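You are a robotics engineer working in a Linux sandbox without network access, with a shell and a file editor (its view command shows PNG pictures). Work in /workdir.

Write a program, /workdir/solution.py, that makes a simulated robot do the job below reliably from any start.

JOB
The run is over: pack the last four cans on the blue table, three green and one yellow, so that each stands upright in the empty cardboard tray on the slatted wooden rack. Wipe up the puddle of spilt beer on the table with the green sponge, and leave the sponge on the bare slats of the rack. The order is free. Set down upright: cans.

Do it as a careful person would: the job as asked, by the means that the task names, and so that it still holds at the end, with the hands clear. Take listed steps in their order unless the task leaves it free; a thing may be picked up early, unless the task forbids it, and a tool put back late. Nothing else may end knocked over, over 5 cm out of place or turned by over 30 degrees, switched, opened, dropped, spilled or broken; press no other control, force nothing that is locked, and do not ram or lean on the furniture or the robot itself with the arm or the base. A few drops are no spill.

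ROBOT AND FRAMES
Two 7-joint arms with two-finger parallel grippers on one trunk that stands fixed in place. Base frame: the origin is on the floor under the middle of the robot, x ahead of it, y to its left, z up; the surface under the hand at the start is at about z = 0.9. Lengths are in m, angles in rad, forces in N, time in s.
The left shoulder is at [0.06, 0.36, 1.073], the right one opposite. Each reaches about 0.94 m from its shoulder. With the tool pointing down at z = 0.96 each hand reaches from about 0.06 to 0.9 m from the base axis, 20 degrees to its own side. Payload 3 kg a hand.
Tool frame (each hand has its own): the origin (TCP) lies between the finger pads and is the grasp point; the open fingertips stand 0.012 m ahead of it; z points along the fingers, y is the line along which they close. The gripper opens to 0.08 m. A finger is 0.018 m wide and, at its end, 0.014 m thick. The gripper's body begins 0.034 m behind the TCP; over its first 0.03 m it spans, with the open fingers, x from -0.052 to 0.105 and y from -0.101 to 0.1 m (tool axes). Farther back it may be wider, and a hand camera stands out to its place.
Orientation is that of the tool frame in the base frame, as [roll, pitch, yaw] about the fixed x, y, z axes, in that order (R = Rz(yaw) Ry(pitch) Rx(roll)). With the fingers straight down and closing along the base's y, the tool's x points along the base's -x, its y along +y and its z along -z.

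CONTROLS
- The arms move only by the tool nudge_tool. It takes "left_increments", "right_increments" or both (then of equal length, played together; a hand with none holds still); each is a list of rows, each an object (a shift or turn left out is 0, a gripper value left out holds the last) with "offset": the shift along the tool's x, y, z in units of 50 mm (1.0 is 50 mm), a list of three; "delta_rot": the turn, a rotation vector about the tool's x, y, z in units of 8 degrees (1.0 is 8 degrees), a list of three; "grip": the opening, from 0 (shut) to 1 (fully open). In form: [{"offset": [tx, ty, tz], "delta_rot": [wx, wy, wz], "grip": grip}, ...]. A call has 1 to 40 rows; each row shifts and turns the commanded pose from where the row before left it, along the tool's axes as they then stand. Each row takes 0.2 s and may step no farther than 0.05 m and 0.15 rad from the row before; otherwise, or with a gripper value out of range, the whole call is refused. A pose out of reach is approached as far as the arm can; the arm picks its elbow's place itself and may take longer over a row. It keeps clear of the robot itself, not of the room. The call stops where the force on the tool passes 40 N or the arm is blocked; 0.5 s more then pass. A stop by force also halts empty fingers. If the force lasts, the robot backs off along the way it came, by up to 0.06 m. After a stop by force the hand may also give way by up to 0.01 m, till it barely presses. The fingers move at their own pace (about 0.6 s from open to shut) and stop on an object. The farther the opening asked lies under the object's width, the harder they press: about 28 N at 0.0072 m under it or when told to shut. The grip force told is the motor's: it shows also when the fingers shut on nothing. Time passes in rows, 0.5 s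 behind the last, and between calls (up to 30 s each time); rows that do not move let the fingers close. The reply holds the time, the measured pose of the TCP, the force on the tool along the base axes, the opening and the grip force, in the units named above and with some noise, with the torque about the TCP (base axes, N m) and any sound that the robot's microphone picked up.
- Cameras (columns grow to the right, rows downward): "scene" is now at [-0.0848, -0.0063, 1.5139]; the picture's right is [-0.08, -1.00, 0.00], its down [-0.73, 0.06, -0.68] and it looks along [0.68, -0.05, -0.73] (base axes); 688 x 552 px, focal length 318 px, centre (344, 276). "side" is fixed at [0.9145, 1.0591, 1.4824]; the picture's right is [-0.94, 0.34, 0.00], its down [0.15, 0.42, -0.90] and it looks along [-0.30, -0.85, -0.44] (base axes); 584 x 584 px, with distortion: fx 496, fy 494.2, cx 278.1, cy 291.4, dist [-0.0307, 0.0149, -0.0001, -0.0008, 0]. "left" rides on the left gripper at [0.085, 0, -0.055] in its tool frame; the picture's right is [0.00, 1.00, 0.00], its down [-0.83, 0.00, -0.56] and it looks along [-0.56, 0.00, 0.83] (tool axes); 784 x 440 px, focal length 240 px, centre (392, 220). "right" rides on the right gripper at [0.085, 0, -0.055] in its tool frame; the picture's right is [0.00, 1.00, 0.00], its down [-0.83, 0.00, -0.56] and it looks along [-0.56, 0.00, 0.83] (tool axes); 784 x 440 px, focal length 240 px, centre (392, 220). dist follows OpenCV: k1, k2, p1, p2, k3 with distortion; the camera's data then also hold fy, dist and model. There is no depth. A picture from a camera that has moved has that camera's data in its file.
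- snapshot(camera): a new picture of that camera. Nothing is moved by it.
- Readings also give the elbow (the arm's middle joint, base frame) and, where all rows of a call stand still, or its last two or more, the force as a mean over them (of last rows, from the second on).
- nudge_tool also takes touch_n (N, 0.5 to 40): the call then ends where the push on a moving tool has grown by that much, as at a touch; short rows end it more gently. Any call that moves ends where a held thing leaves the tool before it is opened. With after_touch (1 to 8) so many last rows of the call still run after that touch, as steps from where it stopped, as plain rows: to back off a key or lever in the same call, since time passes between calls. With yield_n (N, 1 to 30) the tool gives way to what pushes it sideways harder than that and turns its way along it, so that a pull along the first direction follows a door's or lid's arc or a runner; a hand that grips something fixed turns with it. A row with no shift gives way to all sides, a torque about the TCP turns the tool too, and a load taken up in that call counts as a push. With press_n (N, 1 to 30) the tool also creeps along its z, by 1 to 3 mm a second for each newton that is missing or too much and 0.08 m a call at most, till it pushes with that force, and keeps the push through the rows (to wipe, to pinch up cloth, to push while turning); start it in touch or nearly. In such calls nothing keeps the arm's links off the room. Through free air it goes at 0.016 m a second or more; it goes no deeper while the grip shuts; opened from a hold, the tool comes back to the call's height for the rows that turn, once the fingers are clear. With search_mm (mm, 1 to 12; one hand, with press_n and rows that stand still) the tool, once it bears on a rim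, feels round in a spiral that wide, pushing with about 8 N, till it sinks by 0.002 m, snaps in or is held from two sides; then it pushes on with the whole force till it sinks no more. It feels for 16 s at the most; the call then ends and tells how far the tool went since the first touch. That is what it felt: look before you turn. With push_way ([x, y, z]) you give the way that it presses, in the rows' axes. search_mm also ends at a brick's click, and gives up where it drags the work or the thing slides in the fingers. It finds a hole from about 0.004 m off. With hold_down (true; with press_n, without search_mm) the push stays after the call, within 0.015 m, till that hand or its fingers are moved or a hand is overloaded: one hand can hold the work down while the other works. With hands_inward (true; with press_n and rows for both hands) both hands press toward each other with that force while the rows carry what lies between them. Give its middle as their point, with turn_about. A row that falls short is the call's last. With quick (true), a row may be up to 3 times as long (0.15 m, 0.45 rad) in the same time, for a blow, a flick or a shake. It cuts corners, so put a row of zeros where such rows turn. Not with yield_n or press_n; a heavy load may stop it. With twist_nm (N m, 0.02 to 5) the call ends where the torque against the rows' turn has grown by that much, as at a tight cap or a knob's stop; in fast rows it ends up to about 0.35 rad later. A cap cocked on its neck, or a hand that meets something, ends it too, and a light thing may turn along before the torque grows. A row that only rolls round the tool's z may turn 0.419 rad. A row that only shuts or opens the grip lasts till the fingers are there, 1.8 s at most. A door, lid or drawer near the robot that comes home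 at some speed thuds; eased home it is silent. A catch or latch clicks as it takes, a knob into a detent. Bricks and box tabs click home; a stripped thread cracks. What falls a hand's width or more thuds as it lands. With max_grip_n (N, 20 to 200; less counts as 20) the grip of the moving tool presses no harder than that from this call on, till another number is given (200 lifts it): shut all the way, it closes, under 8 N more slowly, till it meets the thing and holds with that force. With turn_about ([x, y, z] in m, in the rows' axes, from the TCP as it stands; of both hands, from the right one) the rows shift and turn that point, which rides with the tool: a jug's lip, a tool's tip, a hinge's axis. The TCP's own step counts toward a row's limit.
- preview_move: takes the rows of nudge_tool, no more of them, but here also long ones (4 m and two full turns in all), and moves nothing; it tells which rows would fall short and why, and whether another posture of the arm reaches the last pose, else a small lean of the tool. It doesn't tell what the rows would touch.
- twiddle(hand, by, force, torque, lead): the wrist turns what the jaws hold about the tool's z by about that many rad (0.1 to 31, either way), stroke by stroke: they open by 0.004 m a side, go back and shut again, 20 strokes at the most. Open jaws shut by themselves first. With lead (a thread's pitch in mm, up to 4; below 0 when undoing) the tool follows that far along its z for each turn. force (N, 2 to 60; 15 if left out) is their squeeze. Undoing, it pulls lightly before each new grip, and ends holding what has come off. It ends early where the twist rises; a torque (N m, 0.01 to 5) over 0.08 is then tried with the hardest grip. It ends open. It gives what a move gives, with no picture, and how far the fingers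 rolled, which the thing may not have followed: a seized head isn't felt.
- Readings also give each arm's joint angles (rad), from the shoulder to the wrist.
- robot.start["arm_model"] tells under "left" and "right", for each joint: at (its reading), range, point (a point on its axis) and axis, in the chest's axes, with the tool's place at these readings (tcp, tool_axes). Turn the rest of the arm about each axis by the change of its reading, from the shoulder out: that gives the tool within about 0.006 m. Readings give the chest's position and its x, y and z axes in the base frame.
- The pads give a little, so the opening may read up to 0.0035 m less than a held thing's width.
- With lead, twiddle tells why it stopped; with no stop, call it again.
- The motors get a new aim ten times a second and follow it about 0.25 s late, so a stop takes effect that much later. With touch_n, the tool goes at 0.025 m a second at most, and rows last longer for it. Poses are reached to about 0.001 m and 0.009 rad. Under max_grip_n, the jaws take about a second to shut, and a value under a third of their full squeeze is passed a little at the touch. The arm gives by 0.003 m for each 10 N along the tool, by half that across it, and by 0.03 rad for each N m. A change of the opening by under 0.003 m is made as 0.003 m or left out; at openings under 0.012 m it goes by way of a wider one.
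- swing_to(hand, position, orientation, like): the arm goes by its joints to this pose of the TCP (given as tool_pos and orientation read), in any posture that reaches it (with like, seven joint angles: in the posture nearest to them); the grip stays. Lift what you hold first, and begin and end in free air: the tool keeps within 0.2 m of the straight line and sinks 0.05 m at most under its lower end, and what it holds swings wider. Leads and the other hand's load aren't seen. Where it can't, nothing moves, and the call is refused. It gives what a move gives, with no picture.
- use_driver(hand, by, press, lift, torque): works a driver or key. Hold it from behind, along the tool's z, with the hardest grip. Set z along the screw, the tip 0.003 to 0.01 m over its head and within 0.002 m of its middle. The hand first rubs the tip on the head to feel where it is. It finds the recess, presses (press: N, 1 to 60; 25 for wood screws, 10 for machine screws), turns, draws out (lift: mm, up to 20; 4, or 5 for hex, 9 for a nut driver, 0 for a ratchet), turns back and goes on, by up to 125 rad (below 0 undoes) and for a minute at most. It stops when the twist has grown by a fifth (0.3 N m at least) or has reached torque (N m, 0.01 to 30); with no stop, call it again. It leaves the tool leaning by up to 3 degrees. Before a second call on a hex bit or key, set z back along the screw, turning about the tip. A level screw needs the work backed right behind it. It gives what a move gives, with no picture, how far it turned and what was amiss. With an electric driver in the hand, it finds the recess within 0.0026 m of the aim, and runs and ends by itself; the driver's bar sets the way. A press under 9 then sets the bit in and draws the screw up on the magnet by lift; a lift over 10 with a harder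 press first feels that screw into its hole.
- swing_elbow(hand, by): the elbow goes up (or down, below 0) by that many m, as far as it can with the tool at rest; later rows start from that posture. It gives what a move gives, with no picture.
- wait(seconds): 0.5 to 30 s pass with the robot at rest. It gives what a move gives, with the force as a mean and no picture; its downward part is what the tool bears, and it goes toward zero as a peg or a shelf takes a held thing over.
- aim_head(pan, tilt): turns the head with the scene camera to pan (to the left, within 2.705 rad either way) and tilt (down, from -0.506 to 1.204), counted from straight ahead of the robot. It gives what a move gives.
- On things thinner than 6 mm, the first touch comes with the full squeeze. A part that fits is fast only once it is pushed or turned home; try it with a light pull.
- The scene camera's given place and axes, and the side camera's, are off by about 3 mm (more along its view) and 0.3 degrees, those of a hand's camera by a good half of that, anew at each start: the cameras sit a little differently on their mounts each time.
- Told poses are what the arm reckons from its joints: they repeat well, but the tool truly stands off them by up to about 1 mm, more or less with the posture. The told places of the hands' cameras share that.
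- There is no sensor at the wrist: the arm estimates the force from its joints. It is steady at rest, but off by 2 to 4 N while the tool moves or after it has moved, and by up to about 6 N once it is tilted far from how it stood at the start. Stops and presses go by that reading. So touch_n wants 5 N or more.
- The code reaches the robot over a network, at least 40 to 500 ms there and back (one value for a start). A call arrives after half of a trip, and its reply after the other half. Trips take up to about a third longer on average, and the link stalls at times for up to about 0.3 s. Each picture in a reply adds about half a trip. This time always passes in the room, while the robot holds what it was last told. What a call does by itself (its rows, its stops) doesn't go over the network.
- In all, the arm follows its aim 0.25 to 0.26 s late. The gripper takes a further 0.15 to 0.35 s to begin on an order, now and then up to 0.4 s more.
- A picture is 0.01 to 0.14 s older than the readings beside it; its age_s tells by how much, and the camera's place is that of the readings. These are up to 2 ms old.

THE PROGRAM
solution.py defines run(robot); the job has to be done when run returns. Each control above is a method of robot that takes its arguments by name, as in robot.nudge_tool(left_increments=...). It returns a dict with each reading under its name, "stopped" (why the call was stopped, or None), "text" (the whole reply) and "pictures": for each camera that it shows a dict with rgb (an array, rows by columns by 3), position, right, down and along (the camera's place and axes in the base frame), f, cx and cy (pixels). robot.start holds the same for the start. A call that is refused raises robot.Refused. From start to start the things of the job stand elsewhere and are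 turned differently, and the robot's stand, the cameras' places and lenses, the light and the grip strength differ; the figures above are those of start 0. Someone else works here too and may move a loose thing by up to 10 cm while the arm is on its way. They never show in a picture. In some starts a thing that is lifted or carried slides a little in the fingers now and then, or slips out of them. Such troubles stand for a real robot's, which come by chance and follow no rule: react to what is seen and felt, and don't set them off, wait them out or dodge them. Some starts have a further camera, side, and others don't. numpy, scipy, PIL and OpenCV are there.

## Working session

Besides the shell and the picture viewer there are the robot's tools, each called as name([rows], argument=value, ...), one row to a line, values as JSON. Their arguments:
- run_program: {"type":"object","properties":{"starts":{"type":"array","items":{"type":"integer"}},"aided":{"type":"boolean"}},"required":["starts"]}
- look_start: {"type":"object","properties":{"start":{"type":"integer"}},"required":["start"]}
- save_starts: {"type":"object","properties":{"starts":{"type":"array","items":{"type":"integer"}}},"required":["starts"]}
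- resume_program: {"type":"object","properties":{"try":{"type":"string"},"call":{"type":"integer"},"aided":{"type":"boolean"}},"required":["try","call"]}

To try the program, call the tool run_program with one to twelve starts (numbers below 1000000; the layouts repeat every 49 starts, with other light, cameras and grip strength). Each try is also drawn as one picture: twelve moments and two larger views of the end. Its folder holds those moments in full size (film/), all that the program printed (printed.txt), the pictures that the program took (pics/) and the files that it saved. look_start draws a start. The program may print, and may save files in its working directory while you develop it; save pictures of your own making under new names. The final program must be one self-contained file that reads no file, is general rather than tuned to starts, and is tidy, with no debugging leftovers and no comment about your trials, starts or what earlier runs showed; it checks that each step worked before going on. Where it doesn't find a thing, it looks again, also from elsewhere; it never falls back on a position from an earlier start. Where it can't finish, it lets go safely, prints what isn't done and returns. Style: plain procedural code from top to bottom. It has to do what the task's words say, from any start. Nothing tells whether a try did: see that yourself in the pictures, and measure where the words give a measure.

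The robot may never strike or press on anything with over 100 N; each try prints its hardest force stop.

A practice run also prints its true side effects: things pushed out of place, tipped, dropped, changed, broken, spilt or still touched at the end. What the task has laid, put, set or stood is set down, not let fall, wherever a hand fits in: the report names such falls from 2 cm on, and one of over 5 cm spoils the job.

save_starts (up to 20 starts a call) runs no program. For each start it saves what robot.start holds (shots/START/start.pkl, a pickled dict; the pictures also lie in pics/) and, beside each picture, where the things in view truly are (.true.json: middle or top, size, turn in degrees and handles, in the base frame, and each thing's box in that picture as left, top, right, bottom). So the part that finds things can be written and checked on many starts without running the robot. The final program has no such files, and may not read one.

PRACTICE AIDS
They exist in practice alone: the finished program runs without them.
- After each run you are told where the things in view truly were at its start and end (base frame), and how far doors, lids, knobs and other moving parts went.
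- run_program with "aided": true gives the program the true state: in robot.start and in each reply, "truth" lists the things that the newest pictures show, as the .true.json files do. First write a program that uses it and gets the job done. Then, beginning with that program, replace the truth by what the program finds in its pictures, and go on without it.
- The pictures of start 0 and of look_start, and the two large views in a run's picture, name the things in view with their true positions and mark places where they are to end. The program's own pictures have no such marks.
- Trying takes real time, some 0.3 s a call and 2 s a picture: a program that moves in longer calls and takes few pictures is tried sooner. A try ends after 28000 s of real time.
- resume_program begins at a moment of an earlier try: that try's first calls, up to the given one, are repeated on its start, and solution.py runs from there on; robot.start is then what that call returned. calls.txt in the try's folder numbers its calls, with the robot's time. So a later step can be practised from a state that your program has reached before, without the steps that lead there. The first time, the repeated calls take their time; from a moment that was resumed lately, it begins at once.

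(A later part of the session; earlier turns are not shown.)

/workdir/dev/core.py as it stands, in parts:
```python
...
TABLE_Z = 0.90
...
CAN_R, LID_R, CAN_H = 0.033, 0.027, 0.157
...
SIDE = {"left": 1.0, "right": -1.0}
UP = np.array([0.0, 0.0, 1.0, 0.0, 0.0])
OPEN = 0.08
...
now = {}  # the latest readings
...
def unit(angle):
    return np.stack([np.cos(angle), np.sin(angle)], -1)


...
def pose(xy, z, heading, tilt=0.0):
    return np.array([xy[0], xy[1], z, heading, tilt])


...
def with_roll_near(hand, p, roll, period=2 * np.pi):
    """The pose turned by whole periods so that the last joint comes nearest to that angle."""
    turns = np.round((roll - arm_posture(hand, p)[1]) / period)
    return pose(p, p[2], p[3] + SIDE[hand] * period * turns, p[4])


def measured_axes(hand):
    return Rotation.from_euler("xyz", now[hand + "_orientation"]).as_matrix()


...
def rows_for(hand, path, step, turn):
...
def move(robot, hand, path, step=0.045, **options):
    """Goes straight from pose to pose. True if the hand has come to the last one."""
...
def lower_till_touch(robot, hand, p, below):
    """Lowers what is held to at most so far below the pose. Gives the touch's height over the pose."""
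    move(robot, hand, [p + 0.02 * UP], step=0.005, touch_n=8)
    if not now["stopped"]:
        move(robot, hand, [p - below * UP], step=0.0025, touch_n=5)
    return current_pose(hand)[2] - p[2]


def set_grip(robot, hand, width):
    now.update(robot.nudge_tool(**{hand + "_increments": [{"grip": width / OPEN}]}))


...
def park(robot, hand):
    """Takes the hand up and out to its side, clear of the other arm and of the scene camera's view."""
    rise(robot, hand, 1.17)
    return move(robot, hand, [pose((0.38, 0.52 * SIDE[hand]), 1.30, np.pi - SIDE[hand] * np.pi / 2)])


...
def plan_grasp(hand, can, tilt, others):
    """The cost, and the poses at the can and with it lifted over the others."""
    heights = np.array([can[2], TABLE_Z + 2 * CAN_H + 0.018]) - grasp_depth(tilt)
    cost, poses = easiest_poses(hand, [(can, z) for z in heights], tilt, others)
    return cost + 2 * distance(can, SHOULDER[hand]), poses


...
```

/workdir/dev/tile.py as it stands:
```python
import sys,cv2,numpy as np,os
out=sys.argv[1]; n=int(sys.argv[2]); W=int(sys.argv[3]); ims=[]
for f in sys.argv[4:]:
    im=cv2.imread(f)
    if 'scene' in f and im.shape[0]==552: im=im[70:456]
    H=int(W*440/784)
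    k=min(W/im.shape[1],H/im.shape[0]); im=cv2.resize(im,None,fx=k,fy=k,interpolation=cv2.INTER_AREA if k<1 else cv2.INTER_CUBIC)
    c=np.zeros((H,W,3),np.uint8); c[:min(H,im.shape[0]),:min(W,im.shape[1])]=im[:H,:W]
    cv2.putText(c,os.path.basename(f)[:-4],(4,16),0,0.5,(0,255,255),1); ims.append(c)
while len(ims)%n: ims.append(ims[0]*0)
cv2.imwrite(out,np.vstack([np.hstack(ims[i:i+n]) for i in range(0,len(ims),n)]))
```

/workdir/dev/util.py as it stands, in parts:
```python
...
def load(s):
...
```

```bash
cd /workdir/runs; cut -c1-230 009_start51/log.txt | sed -n '1,200p' | grep -n "" | sed -n '1,12p'; echo ...; grep -n "left" 009_start51/log.txt | cut -c1-220 | head -40
```

```text
1:[0.0] #1 left 12  [0.3801, 0.5203, 1.2998] F [0.7, -2.2, -0.5] w 0.08 0.1  
2:[3.0] #2 right 12  [0.38, -0.5195, 1.3003] F [1.7, 0.8, -1.7] w 0.08 0.0  
3:[6.0] #3 snapshot scene
4:[6.0] find_tray -> [0.8272, -0.18, 0.02]
5:[6.0] #4 right 14  [0.6914, -0.212, 1.2984] F [-0.3, 0.7, -0.1] w 0.08 0.2  
6:[11.2] #5 snapshot right
7:[11.2] #6 right 14  [0.3792, -0.5194, 1.2985] F [1.6, 1.0, -1.1] w 0.08 0.1  
8:[14.7] find_tray -> [0.8051, -0.1764, 0.01]
9:[14.7] locate_tray -> [0.8051, -0.1764, 0.01]
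10:[14.7] #7 snapshot scene
11:[14.7] find_cans -> ([0.4038, -0.2178, 1.057], [0.415, -0.412, 1.057], [0.415, 0.1602, 1.057], [0.4009, -0.3387, 1.057])
12:[14.7] plan_packing -> ((right, [0.4038, -0.2178, 1.057], (-0.0780, -0.1430), 0.0000), (right, [0.4009, -0.3387, 1.057], (-0.0780, 0.0430), 0.2200), (right, [0.415, -0.412, 1.057], (-0.0780, -0.0430), 0.0000), (left, [0.415, 0.160
...
1:[0.0] #1 left 12  [0.3801, 0.5203, 1.2998] F [0.7, -2.2, -0.5] w 0.08 0.1  
12:[14.7] plan_packing -> ((right, [0.4038, -0.2178, 1.057], (-0.0780, -0.1430), 0.0000), (right, [0.4009, -0.3387, 1.057], (-0.0780, 0.0430), 0.2200), (right, [0.415, -0.412, 1.057], (-0.0780, -0.0430), 0.0000), (left, 
36:[43.7] plan_packing -> ((right, [0.4, -0.3385, 1.057], (-0.0780, 0.0430), 0.2200), (left, [0.415, 0.1602, 1.057], (-0.0780, 0.1430), 0.4400), (right, [0.415, -0.4111, 1.057], (-0.0780, -0.0430), 0.0000))
60:[70.2] plan_packing -> ((right, [0.4154, -0.4107, 1.057], (-0.0780, -0.0430), 0.0000), (left, [0.415, 0.1602, 1.057], (-0.0780, 0.1430), 0.4400))
84:[96.0] plan_packing -> ((left, [0.415, 0.1602, 1.057], (-0.0780, 0.1430), 0.4400))
85:[96.0] #53 left 11  [0.4145, 0.1601, 1.0942] F [-2.0, -2.4, 0.7] w 0.08 0.1  
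86:[99.4] #54 snapshot left
88:[99.4] #55 left 1  [0.3978, 0.1572, 1.0891] F [-2.4, -2.0, 0.7] w 0.08 0.0  
89:[100.3] #56 left 11 {'touch_n': 8} [0.3961, 0.1569, 1.0346] F [-1.7, -3.3, 0.7] w 0.08 0.1  
90:[103.1] #57 left 1  [0.3962, 0.1571, 1.0346] F [-1.8, -3.8, 0.7] w 0.0658 36.5  
91:[104.7] #58 left 7  [0.3966, 0.1581, 1.2098] F [-1.5, -1.7, -4.7] w 0.0654 36.1  
95:[106.7] #60 left 13  [0.5319, 0.0431, 1.2091] F [-0.7, -1.3, -0.3] w 0.0157 0.1 STOP stopped in row 6 (left hand): the held thing left the tool; the commanded pose is now the measured one 
96:[108.6] #61 left 1  [0.532, 0.0433, 1.2092] F [-1.2, -2.9, 0.8] w 0.08 0.1  
98:[110.3] #62 left 14  [0.3788, 0.5202, 1.3017] F [0.7, -2.9, 0.1] w 0.08 0.0  
104:[113.7] #65 snapshot left
120:[128.0] #76 left 13  [0.4092, 0.3354, 1.3003] F [-2.5, -2.4, 0.6] w 0.08 0.0  
121:[131.1] #77 snapshot left
122:[131.1] #78 left 13  [0.3807, 0.5208, 1.2996] F [0.6, -1.2, -0.7] w 0.08 0.0  
135:[140.9] #84 snapshot left
140:[140.9] #86 left 14  [0.4357, 0.4216, 1.0008] F [-0.2, -2.1, 1.3] w 0.08 0.1  
141:[144.9] #87 snapshot left
143:[144.9] #88 left 1  [0.4389, 0.4227, 0.9809] F [-0.2, -2.6, 0.1] w 0.08 0.2  
144:[145.8] #89 left 12 {'touch_n': 8} [0.4387, 0.4226, 0.9205] F [-0.3, -1.4, 0.1] w 0.08 0.1  
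145:[148.8] #90 left 1  [0.4387, 0.4225, 0.9211] F [-0.2, -1.4, 0.6] w 0.027 14.1  
146:[152.3] #91 left 4  [0.4382, 0.4225, 1.0213] F [-0.3, -1.6, 0.1] w 0.027 13.4  
148:[153.6] #92 left 23  [0.4437, -0.0106, 0.9501] F [-0.1, -1.0, -1.0] w 0.0269 14.3  
149:[158.8] #93 left 2 {'touch_n': 8} [0.4429, -0.0112, 0.9409] F [0.3, -1.9, 0.6] w 0.0269 14.0  
150:[159.7] #94 left 13 {'touch_n': 5} [0.4438, -0.0122, 0.9195] F [-0.3, -0.9, 1.7] w 0.027 14.1 STOP stopped in row 12 (left hand): the force on the tool changed by as much as was asked; the commanded pose now lies on 
152:[162.6] #95 left 21 {'press_n': 5} [0.4206, -0.0112, 0.9185] F [0.4, -3.2, 5.0] w 0.027 14.3  
153:[167.4] #96 left 4  [0.4201, -0.0107, 1.0188] F [0.6, -2.1, 0.0] w 0.0269 14.4  
154:[168.8] #97 left 13  [0.7771, 0.3572, 0.9992] F [-0.3, -2.0, -0.3] w 0.0269 13.8  
155:[171.9] #98 left 4 {'touch_n': 8} [0.7747, 0.3584, 0.9832] F [-0.9, -1.8, -0.3] w 0.0269 13.4  
156:[173.3] #99 left 13 {'touch_n': 5} [0.7754, 0.3583, 0.961] F [-0.2, -0.8, 1.8] w 0.027 14.1 STOP stopped in row 12 (left hand): the force on the tool changed by as much as was asked; the commanded pose now lies on th
158:[176.2] #100 left 1  [0.7755, 0.3591, 0.9608] F [-0.4, -1.6, 0.3] w 0.08 0.1  
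159:[177.7] #101 left 7  [0.776, 0.3574, 1.1694] F [-0.1, -1.2, -0.3] w 0.08 0.0  
160:[179.7] #102 left 12  [0.378, 0.5193, 1.301] F [0.2, -1.4, -0.8] w 0.08 0.1  
```

```bash
cd /workdir/runs; cut -c1-200 009_start85/log.txt | sed -n '5,45p'; echo; grep -n "puddle\|beer\|sponge" 009_start81/log.txt | cut -c1-200
```

```text
[6.7] #4 left 11  [0.5724, 0.485, 1.2996] F [2.5, 0.5, -0.3] w 0.08 0.0  
[11.5] #5 snapshot left
[11.5] #6 left 11  [0.3797, 0.5205, 1.2994] F [0.4, 0.7, 1.5] w 0.08 0.0  
[14.8] find_tray -> [0.6881, 0.5223, 0.8]
[14.8] locate_tray -> [0.6881, 0.5223, 0.8]
[14.8] #7 snapshot scene
[14.8] find_cans -> ([0.5195, 0.1065, 1.057], [0.441, 0.198, 1.057], [0.5806, 0.0632, 1.057], [0.3625, 0.4835, 1.057], [-0.1185, 0.4275, 1.057])
[14.8] plan_packing -> ((left, [0.441, 0.198, 1.057], (-0.0780, -0.1430), 0.0000), (left, [-0.1185, 0.4275, 1.057], (-0.0780, 0.0430), 0.0000), (left, [0.3625, 0.4835, 1.057], (-0.0780, -0.0430), 0.00
[14.8] #8 left 10  [0.4409, 0.1985, 1.0875] F [0.6, 1.8, 1.0] w 0.08 0.1  
[24.4] #9 snapshot left
[24.4] centre_on_rim -> [0.426, 0.2005, 1.057]
[24.4] #10 left 1  [0.4256, 0.2001, 1.0814] F [0.4, 0.5, 0.3] w 0.08 0.1  
[25.6] #11 left 11 {'touch_n': 8} [0.4268, 0.2007, 1.0281] F [0.9, 2.6, 0.8] w 0.08 0.0  
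[28.5] #12 left 1  [0.427, 0.2006, 1.0286] F [2.8, 0.7, 2.4] w 0.0655 29.9  
[30.6] #13 left 7  [0.4251, 0.2017, 1.2018] F [1.0, 1.2, -4.8] w 0.0653 29.1  
[32.8] pick_can -> [0.426, 0.2005, 1.027, 0.6981, 0.0]
[32.8] #14 preview_move every row is in reach
[32.8] path_is_free -> True
[32.8] #15 left 12  [0.7375, 0.3656, 1.1627] F [-0.2, 1.4, -5.9] w 0.0653 29.6  
[36.0] #16 left 15 {'touch_n': 8} [0.7359, 0.3659, 1.092] F [1.4, 1.3, -3.9] w 0.0653 29.6  
[39.7] #17 left 12 {'touch_n': 5} [0.7366, 0.3665, 1.0737] F [0.6, 2.2, -1.5] w 0.0653 29.3 STOP stopped in row 11 (left hand): the force on the tool changed by as much as was asked; the commanded pos
[42.6] lower_till_touch -> 0.0017
[42.6] #18 left 1  [0.7363, 0.3663, 1.0737] F [1.0, 1.7, 1.0] w 0.08 0.0  
[43.9] #19 left 7  [0.6647, 0.294, 1.2013] F [2.7, 2.2, 0.5] w 0.08 0.0  
[46.0] pack_can -> True
[46.0] #20 left 9  [0.3795, 0.5197, 1.3] F [1.9, 1.0, 1.0] w 0.08 0.1  
[48.5] #21 snapshot scene
[48.5] find_tray -> [0.7086, 0.5191, 0.8]
[48.5] locate_tray -> [0.6881, 0.5223, 0.8]
[48.5] #22 snapshot scene
[48.5] find_cans -> ([0.5195, 0.1065, 1.057], [0.5818, 0.0644, 1.057], [0.7509, 0.3649, 1.102], [0.3625, 0.4835, 1.057])
[48.5] plan_packing -> ((left, [0.5818, 0.0644, 1.057], (-0.0780, 0.0430), 0.0000), (left, [0.5195, 0.1065, 1.057], (-0.0780, -0.0430), 0.0000), (left, [0.3625, 0.4835, 1.057], (-0.0780, 0.1430), 0.00
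[48.5] #23 left 14  [0.5814, 0.0655, 1.085] F [0.4, 1.2, 2.1] w 0.08 0.1  
[54.1] #24 snapshot left
[54.1] centre_on_rim -> [0.5646, 0.0726, 1.057]
[54.1] #25 left 1  [0.5654, 0.0724, 1.0811] F [2.8, 1.1, -0.5] w 0.08 0.1  
[55.5] #26 left 11 {'touch_n': 8} [0.5641, 0.0724, 1.0282] F [1.8, 1.5, 0.4] w 0.08 0.0  
[58.4] #27 left 1  [0.5639, 0.0721, 1.028] F [1.4, 1.1, 0.5] w 0.0653 30.0  
[60.5] #28 left 7  [0.5636, 0.0738, 1.2021] F [1.2, -0.4, -4.4] w 0.0653 29.4  
[62.6] pick_can -> [0.5646, 0.0726, 1.027, 0.0, 0.0]
[62.6] #29 preview_move every row is in reach

110:[139.9] find_puddle -> None
112:[139.9] find_puddle -> None
114:[139.9] find_puddle -> None
118:[145.1] find_puddle -> None
122:[148.4] find_puddle -> None
126:[156.5] find_puddle -> None
130:[163.4] find_puddle -> None
134:[170.4] find_puddle -> None
136:[170.4] find_sponges -> ([0.5415, 0.2905, 0.7854, 0.9])
137:[170.4] find_sponge -> [0.5415, 0.2905, 0.7854, 0.9]
142:[174.1] find_sponges -> ([0.533, 0.288, 0.7854, 0.9])
147:[182.1] pick_sponge -> [0.533, 0.288, 0.7854, 0.9]
156:[196.5] find_sponges -> ([0.917, 0.407, 0.0, 0.9])
157:[196.5] find_sponges -> ([0.847, 0.378, 0.0, 0.942])
158:[196.5] find_sponge -> [0.847, 0.378, 0.0, 0.942]
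```

```bash
cd /workdir/runs; grep -n "STOP.*left the tool\|pack_can\|pick_can\|find_puddle\|find_sponge \|beer" 009_start85/log.txt | cut -c1-200; grep -B7 -A3 "left the tool" 009_start85/log.txt | cut -c1-200; cd ../dev; ls ../runs/009_start81/pics | grep scene.png | tr '\n' ' '; python tile.py a.png 2 700 ../runs/009_start81/pics/0{66,70}_scene.png ../runs/009_start51/pics/063_scene.png $(ls ../runs/009_start85/pics/*scene.png | tail -3 | head -1)
```

```text
20:[32.8] pick_can -> [0.426, 0.2005, 1.027, 0.6981, 0.0]
29:[46.0] pack_can -> True
44:[62.6] pick_can -> [0.5646, 0.0726, 1.027, 0.0, 0.0]
53:[77.9] pack_can -> True
68:[92.5] pick_can -> [0.504, 0.114, 1.027, 0.6981, 0.0]
77:[105.7] pack_can -> True
91:[117.2] #58 left 7  [0.3475, 0.4813, 1.2015] F [0.7, 2.2, 0.2] w 0.0556 0.0 STOP stopped in row 7 (left hand): the held thing left the tool; the commanded pose is now the measured one 
97:[131.7] pick_can -> None
98:[131.7] pack_can -> False
118:[146.6] pick_can -> None
119:[146.6] pack_can -> False
133:[153.0] pick_can -> None
134:[153.0] pack_can -> False
148:[159.6] pick_can -> None
149:[159.6] pack_can -> False
163:[166.9] pick_can -> None
164:[166.9] pack_can -> False
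178:[174.1] pick_can -> None
179:[174.1] pack_can -> False
193:[180.6] pick_can -> None
194:[180.6] pack_can -> False
208:[187.2] pick_can -> None
209:[187.2] pack_can -> False
223:[194.6] pick_can -> None
224:[194.6] pack_can -> False
236:[198.4] find_puddle -> (<633 pts [0.351 0.319]>, <1712 pts [0.347 0.321]>)
239:[198.4] find_sponge -> [0.225, 0.6206, 1.7005, 0.9]
250:[207.8] find_sponge -> [0.225, 0.6207, 1.7033, 0.9]
261:[216.3] find_sponge -> [0.2247, 0.62, 1.7127, 0.9]
288:[263.6] find_sponge -> [0.428, 0.729, 0.7854, 0.942]
290:[263.6] beer_is_gone -> False
317:[305.3] find_sponge -> None
321:[305.3] find_sponge -> None
325:[305.3] find_sponge -> None
331:[309.8] find_sponge -> None
337:[313.1] find_sponge -> None
343:[321.4] find_sponge -> None
349:[326.8] find_sponge -> None
355:[335.0] find_sponge -> None
357:[335.0] beer_is_gone -> False
[108.1] plan_packing -> ((left, [0.3625, 0.4835, 1.057], (-0.0780, 0.1430), 0.0000))
[108.1] #53 left 6  [0.3625, 0.4833, 1.0868] F [1.8, 0.7, -0.2] w 0.08 0.0  
[111.2] #54 snapshot left
[111.2] centre_on_rim -> [0.349, 0.481, 1.057]
[111.2] #55 left 1  [0.3491, 0.4811, 1.081] F [2.1, 2.7, 0.5] w 0.08 0.2  
[112.5] #56 left 11 {'touch_n': 8} [0.349, 0.4816, 1.0281] F [2.0, 2.3, 0.9] w 0.08 0.2  
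[115.4] #57 left 1  [0.3491, 0.4814, 1.0282] F [1.5, 1.2, 0.1] w 0.0655 29.6  
[117.2] #58 left 7  [0.3475, 0.4813, 1.2015] F [0.7, 2.2, 0.2] w 0.0556 0.0 STOP stopped in row 7 (left hand): the held thing left the tool; the commanded pose is now the measured one 
[119.4] #59 left 1  [0.3487, 0.4807, 1.2017] F [1.4, 2.8, 0.3] w 0.0 22.8  
[120.3] #60 left 31 {'touch_n': 8} [0.3479, 0.481, 1.0461] F [0.8, 1.3, 2.0] w 0.0 23.1  
[127.2] #61 left 11 {'touch_n': 5} [0.3487, 0.4811, 1.0196] F [-0.4, 2.6, 1.6] w 0.0 23.1  
000_scene.png 004_scene.png 009_scene.png 028_scene.png 029_scene.png 047_scene.png 048_scene.png 066_scene.png 067_scene.png 084_scene.png 085_scene.png 086_scene.png 090_scene.png 093_scene.png 106_scene.png 107_scene.png 122_scene.png [ WARN:0@0.035] global loadsave.cpp:275 findDecoder imread_('../runs/009_start81/pics/070_scene.png'): can't open/read file: check file path/integrity
Traceback (most recent call last):
  File "/workdir/dev/tile.py", line 5, in <module>
    if 'scene' in f and im.shape[0]==552: im=im[70:456]
                        ^^^^^^^^
AttributeError: 'NoneType' object has no attribute 'shape'
```

View /workdir/dev/a.png

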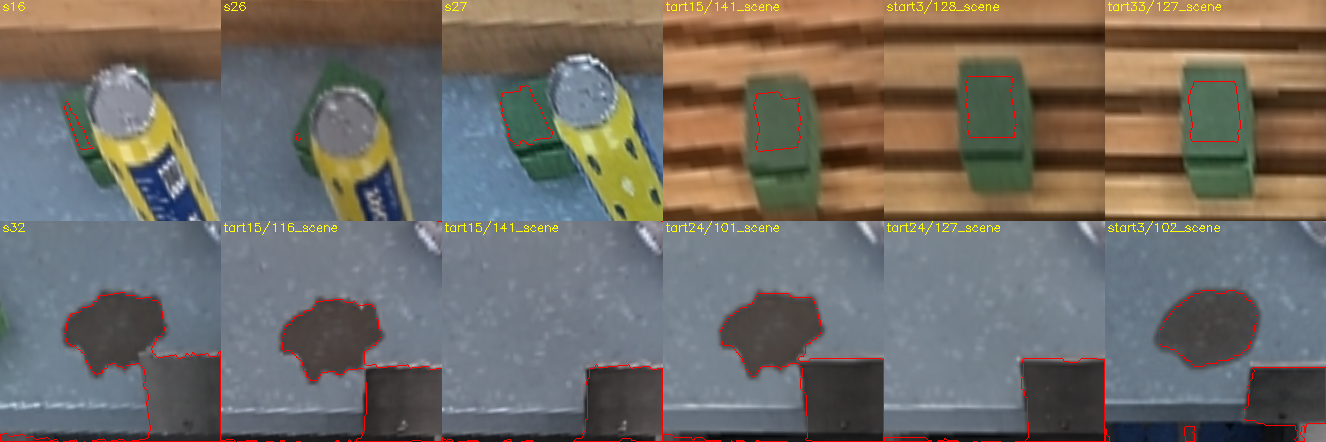

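```bash
cd /workdir/dev; ls ../runs/009_start51/pics | grep png | tail -22 | tr '\n' ' '; echo; ls ../runs/009_start85/pics | grep png | tail -52 | tr '\n' ' '; python - <<'E'
import pickle,numpy as np
st=pickle.load(open('/workdir/shots/0/start.pkl','rb'))
for h in ('left','right'):
    m=st['arm_model'][h]; print(h, m if h=='left' else [j['range'] for j in m['joints']] if 'joints' in m else list(m))
E
```

```text
047_scene.png 048_scene.png 050_right.png 066_scene.png 067_scene.png 069_left.png 080_scene.png 081_scene.png 082_left.png 083_right.png 085_scene.png 088_scene.png 091_right.png 095_left.png 099_right.png 101_scene.png 102_scene.png 103_left.png 104_scene.png 106_left.png 126_scene.png 127_scene.png 
098_left.png 100_left.png 103_scene.png 104_scene.png 105_left.png 107_left.png 110_scene.png 111_scene.png 112_left.png 114_left.png 117_scene.png 118_scene.png 119_left.png 121_left.png 124_scene.png 125_scene.png 126_left.png 128_left.png 131_scene.png 132_scene.png 133_left.png 135_left.png 138_scene.png 139_scene.png 140_left.png 142_left.png 145_scene.png 146_scene.png 147_left.png 148_scene.png 149_scene.png 150_scene.png 152_left.png 155_scene.png 156_scene.png 158_left.png 161_scene.png 162_scene.png 164_left.png 183_scene.png 184_scene.png 185_scene.png 187_left.png 205_scene.png 206_left.png 207_right.png 209_scene.png 212_scene.png 215_left.png 218_left.png 222_right.png 224_scene.png left {'at': [0.17733, -0.29339, 0.15917, 1.94308, 0.04695, 1.48772, 0.33039], 'range': [[-2.86234, 2.86234], [-1.72788, 1.72788], [-2.86234, 2.86234], [0.10472, 3.03687], [-2.86234, 2.86234], [-0.57596, 3.12414], [-3.64774, 2.07694]], 'point': [[0.06, 0.36, 0.0], [0.06, 0.36, 0.0], [-0.03, 0.3761, 0.3025], [0.0445, 0.3495, 0.3261], [0.4122, 0.2212, 0.3766], [0.4122, 0.2212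, 0.3766], [0.4956, 0.1928, 0.2697]], 'axis': [[0.0, 0.0, -1.0], [0.1764, 0.9843, 0.0], [0.2847, -0.051, -0.9573], [0.3235, 0.9451, 0.0458], [-0.9441, 0.3192, 0.0822], [0.3202, 0.9473, -0.001], [-0.0005, 0.0012, 1.0]], 'slides': [False, False, False, False, False, False, False], 'tcp': [0.4957, 0.1927, 0.1697], 'tool_axes': [[-1.0, -0.0045, -0.0005], [-0.0045, 1.0, -0.0012], [0.0005, -0.0012, -1.0]]}
right ['at', 'range', 'point', 'axis', 'slides', 'tcp', 'tool_axes']
```

```bash
cd /workdir/dev; A=../runs/009_start51/pics; B=../runs/009_start85/pics; python tile.py a.png 2 784 $A/081_scene.png $A/095_left.png $B/104_scene.png $B/107_left.png $B/152_left.png ../runs/009_start81/pics/085_scene.png
```

```text
(no output)
```

View /workdir/dev/a.png

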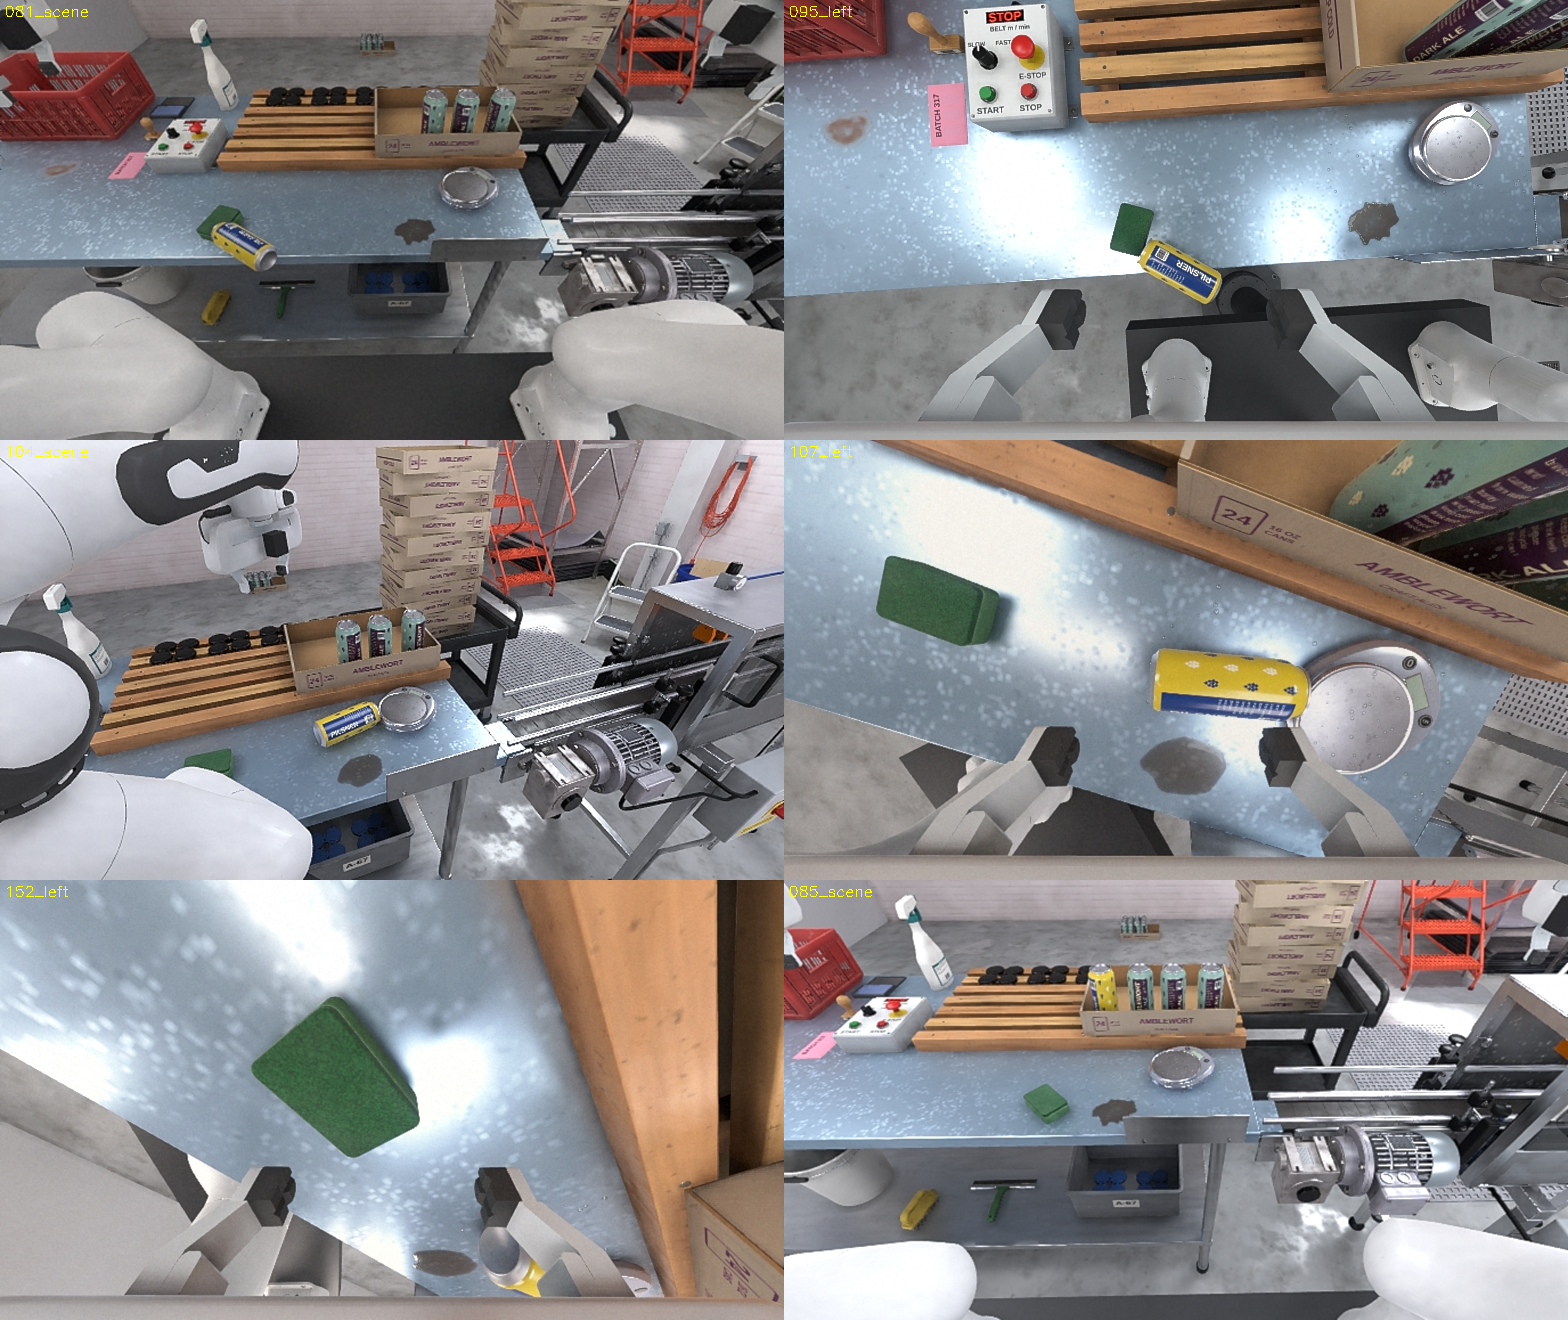

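```bash
cd /workdir/dev; cat > exp_drop.py <<'E'

def truth_cans(robot):
    r = robot.snapshot(camera='scene')
    return [(t['name'][0], np.array(t['centre']), t.get('tilt')) for t in r['truth'] if t['name'].endswith(' can')]
def run(robot):
    now.update(robot.start)
    for hand in SIDE: park(robot, hand)
    hand = 'left'
    y = [c for c in truth_cans(robot) if c[0] == 'p'][0][1]
    home = np.array([0.48, 0.25])
    mode = int(round(robot.start['time'] * 0 + abs(y[0] * 1000))) % 2
    for h in (0.02, 0.03, 0.045, 0.06, 0.08, 0.10, 0.12, 0.15):
      for v in (0.0, 0.025):
        g = with_roll_near(hand, pose(y, 1.027, 0.0), -2.0)
        move(robot, hand, [g + 0.1 * UP, g + 0.05 * UP]); move(robot, hand, [g], step=0.015); set_grip(robot, hand, 0)
        a = pose(home + [0, 0.1 if v else 0], 1.027 + h, g[3])
        move(robot, hand, [g + max(h, 0.05) * UP, pose(a, 1.027 + max(h, 0.05), g[3]), a], step=0.03)
        if now['stopped']: print('real slip', h, now['stopped'])
        ax = measured_axes(hand)
        rows = [{'offset': (ax.T @ np.array([0, -v, 0]) / 0.05).tolist(), 'grip': 0.0 if i < 2 else 0.86} for i in range(8)]
        now.update(robot.nudge_tool(left_increments=rows))
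        set_grip(robot, hand, OPEN); robot.wait(seconds=1.5)
        park(robot, hand)
        c = [c for c in truth_cans(robot) if c[0] == 'p']
        print(h, v, c)
        if not c or c[0][2] > 5: return
        y = c[0][1]
E
cat core.py exp_drop.py > ../solution.py; grep -n "LOST" -B3 -A1 ../runs/008_start15/log.txt | cut -c1-330 | grep -v snap; grep "left the tool" ../runs/008_start15/log.txt | cut -c1-400
```

```text
29-[49.7] shut right [0.4359, -0.2279, 1.0304] F [1.7, -1.1, 2.4] T [0.2, 0.03, -0.09] w 0.0654 34.9 q [0.428, -0.428, -0.016, 2.637, -0.281, 0.906, -1.58] est [ 0.34  -1.715] None 
30-[51.3] lift False right [0.4358, -0.2283, 1.1352] F [0.5, -0.5, 0.2] T [0.24, -0.01, -0.24] w 0.0154 0.2 q [0.443, -0.527, -0.01, 2.442, -0.239, 1.203, -1.649] est [ 0.399 -1.718] stopped in row 4 (right hand): the held thing left the tool; the commanded pose is now the measured one 
32:[51.3] LOST
[51.3] lift False right [0.4358, -0.2283, 1.1352] F [0.5, -0.5, 0.2] T [0.24, -0.01, -0.24] w 0.0154 0.2 q [0.443, -0.527, -0.01, 2.442, -0.239, 1.203, -1.649] est [ 0.399 -1.718] stopped in row 4 (right hand): the held thing left the tool; the commanded pose is now the measured one 
```

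run_program(starts=[1,19], aided=true)

```text
start 1: the program ran to its end; ended at 49 s after 23 calls; force stops 0; side effects: sample can tipped; sample can was dropped, not set down; sponge was laid on the spill, not wiped over it; picture: runs/010_start1/film.png
truly, at the start (base frame, m): dark ale can middle [0.393, -0.093, 0.978], turned 88.0 degrees; empty tray top [0.812, -0.021, 0.945], turned -89.0 degrees; dark ale can middle [0.386, -0.179, 0.978], turned 5.0 degrees; dark ale can middle [0.398, -0.25, 0.978], turned 38.0 degrees; pilsner can middle [0.563, 0.186, 0.978], turned -71.0 degrees; sponge middle [0.449, 0.42, 0.916]; slatted rack top [0.88, 0.195, 0.942], turned -90.0 degrees; can tab middle [0.573, 0.189, 1.054], turned to -0.0 degrees (shut 0.0, open 85.0); can tab middle [0.394, -0.104, 1.054], turned to -0.0 degrees (shut 0.0, open 85.0); can tab middle [0.378, -0.171, 1.054], turned to -0.0 degrees (shut 0.0, open 85.0); can tab middle [0.39, -0.256, 1.054], turned to -0.0 degrees (shut 0.0, open 85.0); scale power key middle [0.576, -0.146, 0.924], slid to -0.0 (shut 0.0, open 0.002); scale zero key middle [0.63, -0.098, 0.924], slid to -0.0 (shut 0.0, open 0.002); digital scale middle [0.566, -0.08, 0.917], turned 41.0 degrees; empty tray middle [0.812, -0.021, 0.979], turned -89.0 degrees
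truly, at the end (base frame, m): dark ale can middle [0.393, -0.093, 0.978], turned 88.0 degrees; empty tray top [0.812, -0.021, 0.945], turned -89.0 degrees; dark ale can middle [0.386, -0.179, 0.978], turned 5.0 degrees; dark ale can middle [0.398, -0.25, 0.978], turned 38.0 degrees; pilsner can middle [0.476, 0.215, 0.933], turned -2.0 degrees; sponge middle [0.449, 0.424, 0.916]; slatted rack top [0.88, 0.195, 0.942], turned -90.0 degrees; near outfeed clamp knob middle [0.302, -0.69, 1.007], turned to 0.0 degrees (shut 0.0, open 180.0); far outfeed clamp knob middle [0.498, -0.69, 1.007], turned to 0.0 degrees (shut 0.0, open 180.0); can tab middle [0.39, -0.256, 1.054], turned to -0.0 degrees (shut 0.0, open 85.0); can tab middle [0.378, -0.171, 1.054], turned to -0.0 degrees (shut 0.0, open 85.0)
truly, parts that move: can tab turns from 0 (shut) to 85 (open) degrees: -0 at the start, -0 to -0 on the way, -0 at the end; can tab turns from 0 (shut) to 85 (open) degrees: -0 at the start, -0 to -0 on the way, -0 at the end; can tab turns from 0 (shut) to 85 (open) degrees: -0 at the start, -0 to -0 on the way, -0 at the end; can tab turns from 0 (shut) to 85 (open) degrees: -0 at the start, -0 to -0 on the way, -0 at the end; scale power key slides from 0 (shut) to 2 (open) mm: -0 at the start, -0 to -0 on the way, -0 at the end; scale zero key slides from 0 (shut) to 2 (open) mm: -0 at the start, -0 to -0 on the way, -0 at the end; near outfeed clamp knob turns from 0 (shut) to 180 (open) degrees: 0 at the start, 0 to 0 on the way, 0 at the end; far outfeed clamp knob turns from 0 (shut) to 180 (open) degrees: 0 at the start, 0 to 0 on the way, 0 at the end
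0.02 0.0 [('p', array([0.48 , 0.253, 0.978]), 0)]
0.02 0.025 [('p', array([0.476, 0.215, 0.933]), 90)]

start 19: the program ran to its end; ended at 25 s after 13 calls; force stops 0; side effects: sample can tipped; sample can was dropped, not set down; sponge was laid on the spill, not wiped over it; picture: runs/010_start19/film.png
truly, at the start (base frame, m): dark ale can middle [0.392, -0.142, 0.978], turned -173.0 degrees; empty tray top [0.812, -0.071, 0.945], turned -89.0 degrees; dark ale can middle [0.386, -0.229, 0.978], turned 5.0 degrees; dark ale can middle [0.398, -0.3, 0.978], turned 38.0 degrees; pilsner can middle [0.389, 0.174, 0.978], turned 138.0 degrees; sponge middle [0.535, 0.275, 0.916]; slatted rack top [0.88, 0.145, 0.942], turned -90.0 degrees; can tab middle [0.382, 0.166, 1.054], turned to -0.0 degrees (shut 0.0, open 85.0); scale power key middle [0.576, -0.196, 0.924], slid to -0.0 (shut 0.0, open 0.002); scale zero key middle [0.63, -0.148, 0.924], slid to -0.0 (shut 0.0, open 0.002); can tab middle [0.402, -0.139, 1.054], turned to -0.0 degrees (shut 0.0, open 85.0); can tab middle [0.39, -0.306, 1.054], turned to -0.0 degrees (shut 0.0, open 85.0); can tab middle [0.378, -0.221, 1.054], turned to -0.0 degrees (shut 0.0, open 85.0); digital scale middle [0.566, -0.13, 0.917], turned 41.0 degrees; empty tray middle [0.812, -0.071, 0.979], turned -89.0 degrees
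truly, at the end (base frame, m): dark ale can middle [0.392, -0.142, 0.978], turned -173.0 degrees; empty tray top [0.812, -0.071, 0.945], turned -89.0 degrees; dark ale can middle [0.386, -0.229, 0.978], turned 5.0 degrees; dark ale can middle [0.398, -0.3, 0.978], turned 38.0 degrees; pilsner can middle [0.361, 0.259, 0.933], turned -80.0 degrees; sponge middle [0.54, 0.281, 0.916]; slatted rack top [0.88, 0.145, 0.942], turned -90.0 degrees; can tab middle [0.39, -0.306, 1.054], turned to -0.0 degrees (shut 0.0, open 85.0); near outfeed clamp knob middle [0.302, -0.74, 1.007], turned to 0.0 degrees (shut 0.0, open 180.0); far outfeed clamp knob middle [0.498, -0.74, 1.007], turned to 0.0 degrees (shut 0.0, open 180.0); can tab middle [0.378, -0.221, 1.054], turned to -0.0 degrees (shut 0.0, open 85.0); air regulator knob middle [0.439, -0.944, 1.236], turned to 0.0 degrees (shut -135.0, open 135.0)
truly, parts that move: can tab turns from 0 (shut) to 85 (open) degrees: -0 at the start, -0 to -0 on the way, -0 at the end; scale power key slides from 0 (shut) to 2 (open) mm: -0 at the start, -0 to -0 on the way, -0 at the end; scale zero key slides from 0 (shut) to 2 (open) mm: -0 at the start, -0 to -0 on the way, -0 at the end; can tab turns from 0 (shut) to 85 (open) degrees: -0 at the start, -0 to -0 on the way, -0 at the end; can tab turns from 0 (shut) to 85 (open) degrees: -0 at the start, -0 to -0 on the way, -0 at the end; can tab turns from 0 (shut) to 85 (open) degrees: -0 at the start, -0 to -0 on the way, -0 at the end; near outfeed clamp knob turns from 0 (shut) to 180 (open) degrees: 0 at the start, 0 to 0 on the way, 0 at the end; far outfeed clamp knob turns from 0 (shut) to 180 (open) degrees: 0 at the start, 0 to 0 on the way, 0 at the end
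0.02 0.0 [('p', array([0.361, 0.259, 0.933]), 90)]
```

```bash
cd /workdir/dev; cat > exp_pivot.py <<'E'

import json
def truth_cans(robot, cam='scene', tag=''):
    r = robot.snapshot(camera=cam)
    with open('truth.jsonl', 'a') as f: f.write(json.dumps({'cam': cam, 'tag': tag, 'time': now['time'], 'truth': r['truth'], 'now': {q: now[q] for q in now if q.endswith(('tool_pos', 'orientation', 'width'))}}) + '\n')
    return [(t['name'][0], np.array(t['centre']), t.get('tilt'), t) for t in r['truth'] if t['name'].endswith(' can')]
def arc(hand, centre, direction, lean=0.8, d=0.02):
    a = unit(direction); foot = centre - a * CAN_H / 2
    out = []
    for e in np.linspace(0, np.pi / 2, 13):
        s = (CAN_H - d) * np.cos(e) - CAN_R * np.sin(e); z = (CAN_H - d) * np.sin(e) + CAN_R * np.cos(e)
        out.append(pose(foot + s * a, TABLE_Z + z + 0.001, direction + np.pi, lean - e))
    off = with_roll_near(hand, out[6], -0.8) - out[6]
    return [p + off for p in out]
def st(tag, hand): print(tag, now[hand + '_tool_pos'], now[hand + '_wrist_force'], now[hand + '_torque'], now[hand + '_gripper_width'], now[hand + '_joint angles'], now[hand + '_elbow'], now['stopped'])
def run(robot):
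    now.update(robot.start)
    for hand in SIDE: park(robot, hand)
    hand = 'left'
    cans = truth_cans(robot)
    y = [c for c in cans if c[0] == 'p'][0][1]; g = max([c for c in cans if c[0] == 'd'], key=lambda c: c[1][1])[1]
    P = np.array([0.48, 0.22])
    for can, direction, home in ((y, np.pi / 2, np.array([0.45, 0.62])), (g, -np.pi / 2, g)):
        path = arc(hand, P, direction)
        print('preview', robot.preview_move(left_increments=rows_for(hand, [path[0] + 0.2 * UP] + path, 0.3, 0.6))['text'][:300])
        grasp, lifted = plan_grasp(hand, np.append(can[:2], 1.057), 0.0, [np.append(c[1][:2], 1.057) for c in cans if c[0] == 'd' and c[1] is not g])[1]
        move(robot, hand, [grasp + 0.1 * UP, grasp + 0.05 * UP]); move(robot, hand, [grasp], step=0.015); set_grip(robot, hand, 0)
        there = pose(path[-1], 1.027, grasp[3]); there = with_roll_near(hand, there, -1.5)
        move(robot, hand, [grasp + 0.06 * UP, there + 0.06 * UP, there + 0.03 * UP]); lower_till_touch(robot, hand, there, 0.008); set_grip(robot, hand, OPEN)
        move(robot, hand, [there + 0.12 * UP, path[-1] + 0.12 * UP, path[-1] + 0.05 * UP]); move(robot, hand, [path[-1]], step=0.005, touch_n=8); st('at', hand)
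        set_grip(robot, hand, 0); move(robot, hand, path[::-1], step=0.02); st('laid', hand); set_grip(robot, hand, OPEN)
        move(robot, hand, [path[0] + 0.08 * UP])
        print([(c[1], c[2], c[3]) for c in truth_cans(robot, hand, 'lean')][:1])
        for k in (0, 1):
            v = with_roll_near(hand, pose(P, 1.03, direction + k * np.pi), -0.8)
            move(robot, hand, [v + 0.03 * UP, v]); truth_cans(robot, hand, 'mid')
            move(robot, hand, [pose(P + 0.08 * unit(v[3]), 1.0, v[3])]); truth_cans(robot, hand, 'end')
        park(robot, hand); truth_cans(robot)
        move(robot, hand, [path[0] + 0.2 * UP, path[0] + 0.05 * UP]); move(robot, hand, [path[0]], step=0.005, touch_n=8); st('grasp', hand)
        set_grip(robot, hand, 0); move(robot, hand, path[:7], step=0.02); st('half', hand); move(robot, hand, path[7:], step=0.02); st('stood', hand)
        set_grip(robot, hand, OPEN); move(robot, hand, [path[-1] + 0.1 * UP]); print([(c[1], c[2]) for c in truth_cans(robot, hand, 'stood')])
        move(robot, hand, [there + 0.1 * UP, there + 0.05 * UP]); move(robot, hand, [there], step=0.005, touch_n=8); set_grip(robot, hand, 0)
        h = with_roll_near(hand, pose(home, 1.027, grasp[3]), -1.5)
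        move(robot, hand, [there + 0.06 * UP, h + 0.06 * UP, h + 0.03 * UP]); lower_till_touch(robot, hand, h, 0.008); set_grip(robot, hand, OPEN); park(robot, hand)
E
cat core.py exp_pivot.py > ../solution.py
```

```text
(no output)
```

run_program(starts=[1], aided=true)

```text
start 1: the program ran to its end; ended at 212 s after 89 calls; force stops 0; side effects: sample can tipped; sponge was laid on the spill, not wiped over it; picture: runs/011_start1/film.png
truly, at the start (base frame, m): dark ale can middle [0.393, -0.093, 0.978], turned 88.0 degrees; empty tray top [0.812, -0.021, 0.945], turned -89.0 degrees; dark ale can middle [0.386, -0.179, 0.978], turned 5.0 degrees; dark ale can middle [0.398, -0.25, 0.978], turned 38.0 degrees; pilsner can middle [0.563, 0.186, 0.978], turned -71.0 degrees; sponge middle [0.449, 0.42, 0.916]; slatted rack top [0.88, 0.195, 0.942], turned -90.0 degrees; can tab middle [0.573, 0.189, 1.054], turned to -0.0 degrees (shut 0.0, open 85.0); can tab middle [0.394, -0.104, 1.054], turned to -0.0 degrees (shut 0.0, open 85.0); can tab middle [0.378, -0.171, 1.054], turned to -0.0 degrees (shut 0.0, open 85.0); can tab middle [0.39, -0.256, 1.054], turned to -0.0 degrees (shut 0.0, open 85.0); scale power key middle [0.576, -0.146, 0.924], slid to -0.0 (shut 0.0, open 0.002); scale zero key middle [0.63, -0.098, 0.924], slid to -0.0 (shut 0.0, open 0.002); digital scale middle [0.566, -0.08, 0.917], turned 41.0 degrees; empty tray middle [0.812, -0.021, 0.979], turned -89.0 degrees
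truly, at the end (base frame, m): dark ale can middle [0.39, -0.097, 0.978], turned 81.0 degrees; empty tray top [0.812, -0.021, 0.945], turned -89.0 degrees; dark ale can middle [0.386, -0.179, 0.978], turned 5.0 degrees; dark ale can middle [0.398, -0.25, 0.978], turned 38.0 degrees; pilsner can middle [0.567, 0.209, 0.933], turned 5.0 degrees; sponge middle [0.449, 0.42, 0.916]; slatted rack top [0.88, 0.195, 0.942], turned -90.0 degrees; near outfeed clamp knob middle [0.302, -0.69, 1.007], turned to 0.0 degrees (shut 0.0, open 180.0); far outfeed clamp knob middle [0.498, -0.69, 1.007], turned to 0.0 degrees (shut 0.0, open 180.0); can tab middle [0.39, -0.256, 1.054], turned to -0.0 degrees (shut 0.0, open 85.0); can tab middle [0.378, -0.171, 1.054], turned to -0.0 degrees (shut 0.0, open 85.0)
truly, parts that move: can tab turns from 0 (shut) to 85 (open) degrees: -0 at the start, -0 to -0 on the way, -0 at the end; can tab turns from 0 (shut) to 85 (open) degrees: -0 at the start, -0 to -0 on the way, -0 at the end; can tab turns from 0 (shut) to 85 (open) degrees: -0 at the start, -0 to -0 on the way, -0 at the end; can tab turns from 0 (shut) to 85 (open) degrees: -0 at the start, -0 to -0 on the way, -0 at the end; scale power key slides from 0 (shut) to 2 (open) mm: -0 at the start, -0 to -0 on the way, -0 at the end; scale zero key slides from 0 (shut) to 2 (open) mm: -0 at the start, -0 to -0 on the way, -0 at the end; near outfeed clamp knob turns from 0 (shut) to 180 (open) degrees: 0 at the start, 0 to 0 on the way, 0 at the end; far outfeed clamp knob turns from 0 (shut) to 180 (open) degrees: 0 at the start, 0 to 0 on the way, 0 at the end
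h
at [0.48, 0.1083, 1.0371] [2.0, -0.1, 1.0] [-0.04, 0.29, 0.36] 0.0795 [-1.122, -0.956, 1.59, 1.991, 0.236, 1.464, 1.826] [0.022, 0.091, 1.2539] None
laid [0.4799, 0.2784, 0.9341] [-1.6, -1.3, -1.0] [0.19, -0.05, -0.07] 0.0657 [-0.848, -0.045, 0.785, 2.559, 1.045, 1.018, 0.74] [0.1329, 0.354, 1.3908] None
[(array([ 0.393, -0.093,  0.978]), 0, {'name': 'dark ale can', 'centre': [0.393, -0.093, 0.978], 'size': [0.066, 0.066, 0.157], 'yaw': 88.0, 'tilt': 0, 'foot_top_z': [0.9, 1.057]})]
grasp [0.481, 0.2777, 0.9344] [-0.1, -1.4, 3.9] [0.34, -0.01, -0.08] 0.0797 [-0.557, -0.037, 0.497, 2.559, 1.035, 1.002, 0.749] [0.132, 0.3591, 1.391] None
half [0.4798, 0.216, 1.0213] [-2.2, 0.0, -2.5] [-0.02, -0.08, 0.05] 0.0651 [-0.606, -0.407, 0.904, 2.471, 0.405, 0.963, 1.592] [0.033, 0.2622, 1.383] None
stood [0.48, 0.1897, 1.0333] [-1.5, -1.2, -0.1] [0.12, -0.02, 0.01] 0.015 [-0.682, -0.419, 1.072, 2.375, 0.213, 1.051, 1.798] [0.034, 0.2461, 1.378] stopped in row 4 (left hand): the held thing left the tool; the commanded pose is now the measured one
[(array([ 0.393, -0.093,  0.978]), 0), (array([ 0.386, -0.179,  0.978]), 0), (array([ 0.398, -0.25 ,  0.978]), 0), (array([0.48 , 0.204, 0.933]), 90)]
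preview every row is in reach
at [0.4802, 0.3319, 1.0383] [-1.3, -2.0, 2.2] [0.31, -0.21, 0.05] 0.0798 [-0.112, -0.237, -0.103, 2.485, 0.782, 1.213, -2.185] [0.065, 0.3689, 1.3992] None
laid [0.4799, 0.1586, 0.9381] [-1.5, -2.0, 9.9] [-0.64, -0.76, -0.04] 0.0657 [-0.017, 0.3, 0.728, 2.157, -0.775, 1.445, -0.44] [0.213, 0.3078, 1.3568] None
[(array([0.483, 0.22 , 0.933]), 90, {'name': 'dark ale can', 'centre': [0.483, 0.22, 0.933], 'size': [0.066, 0.066, 0.157], 'yaw': -1.0, 'tilt': 90, 'foot_top_z': [0.896, 0.97]})]
grasp [0.4804, 0.1605, 0.9401] [1.4, -1.2, 1.6] [-0.06, 0.28, 0.21] 0.0795 [-0.119, 0.335, 0.836, 2.143, -0.796, 1.489, -0.442] [0.2219, 0.3179, 1.353] stopped in row 11 (left hand): the force on the tool changed by as much as was asked; the commanded pose now lies on the row's line, as far along as the tool got
half [0.4799, 0.225, 1.021] [-1.8, -3.0, -1.8] [0.34, -0.08, 0.1] 0.065 [-0.304, -0.305, 0.607, 2.48, 0.192, 0.932, -1.401] [0.0449, 0.3059, 1.395] None
stood [0.4807, 0.3319, 1.0388] [-1.1, -2.7, 0.3] [0.41, -0.25, -0.05] 0.065 [-0.284, -0.234, 0.061, 2.478, 0.817, 1.244, -2.215] [0.0681, 0.3569, 1.3991] None
[(array([0.481, 0.324, 0.978]), 0), (array([ 0.386, -0.179,  0.978]), 0), (array([ 0.398, -0.25 ,  0.978]), 0), (array([0.567, 0.209, 0.933]), 90)]
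```

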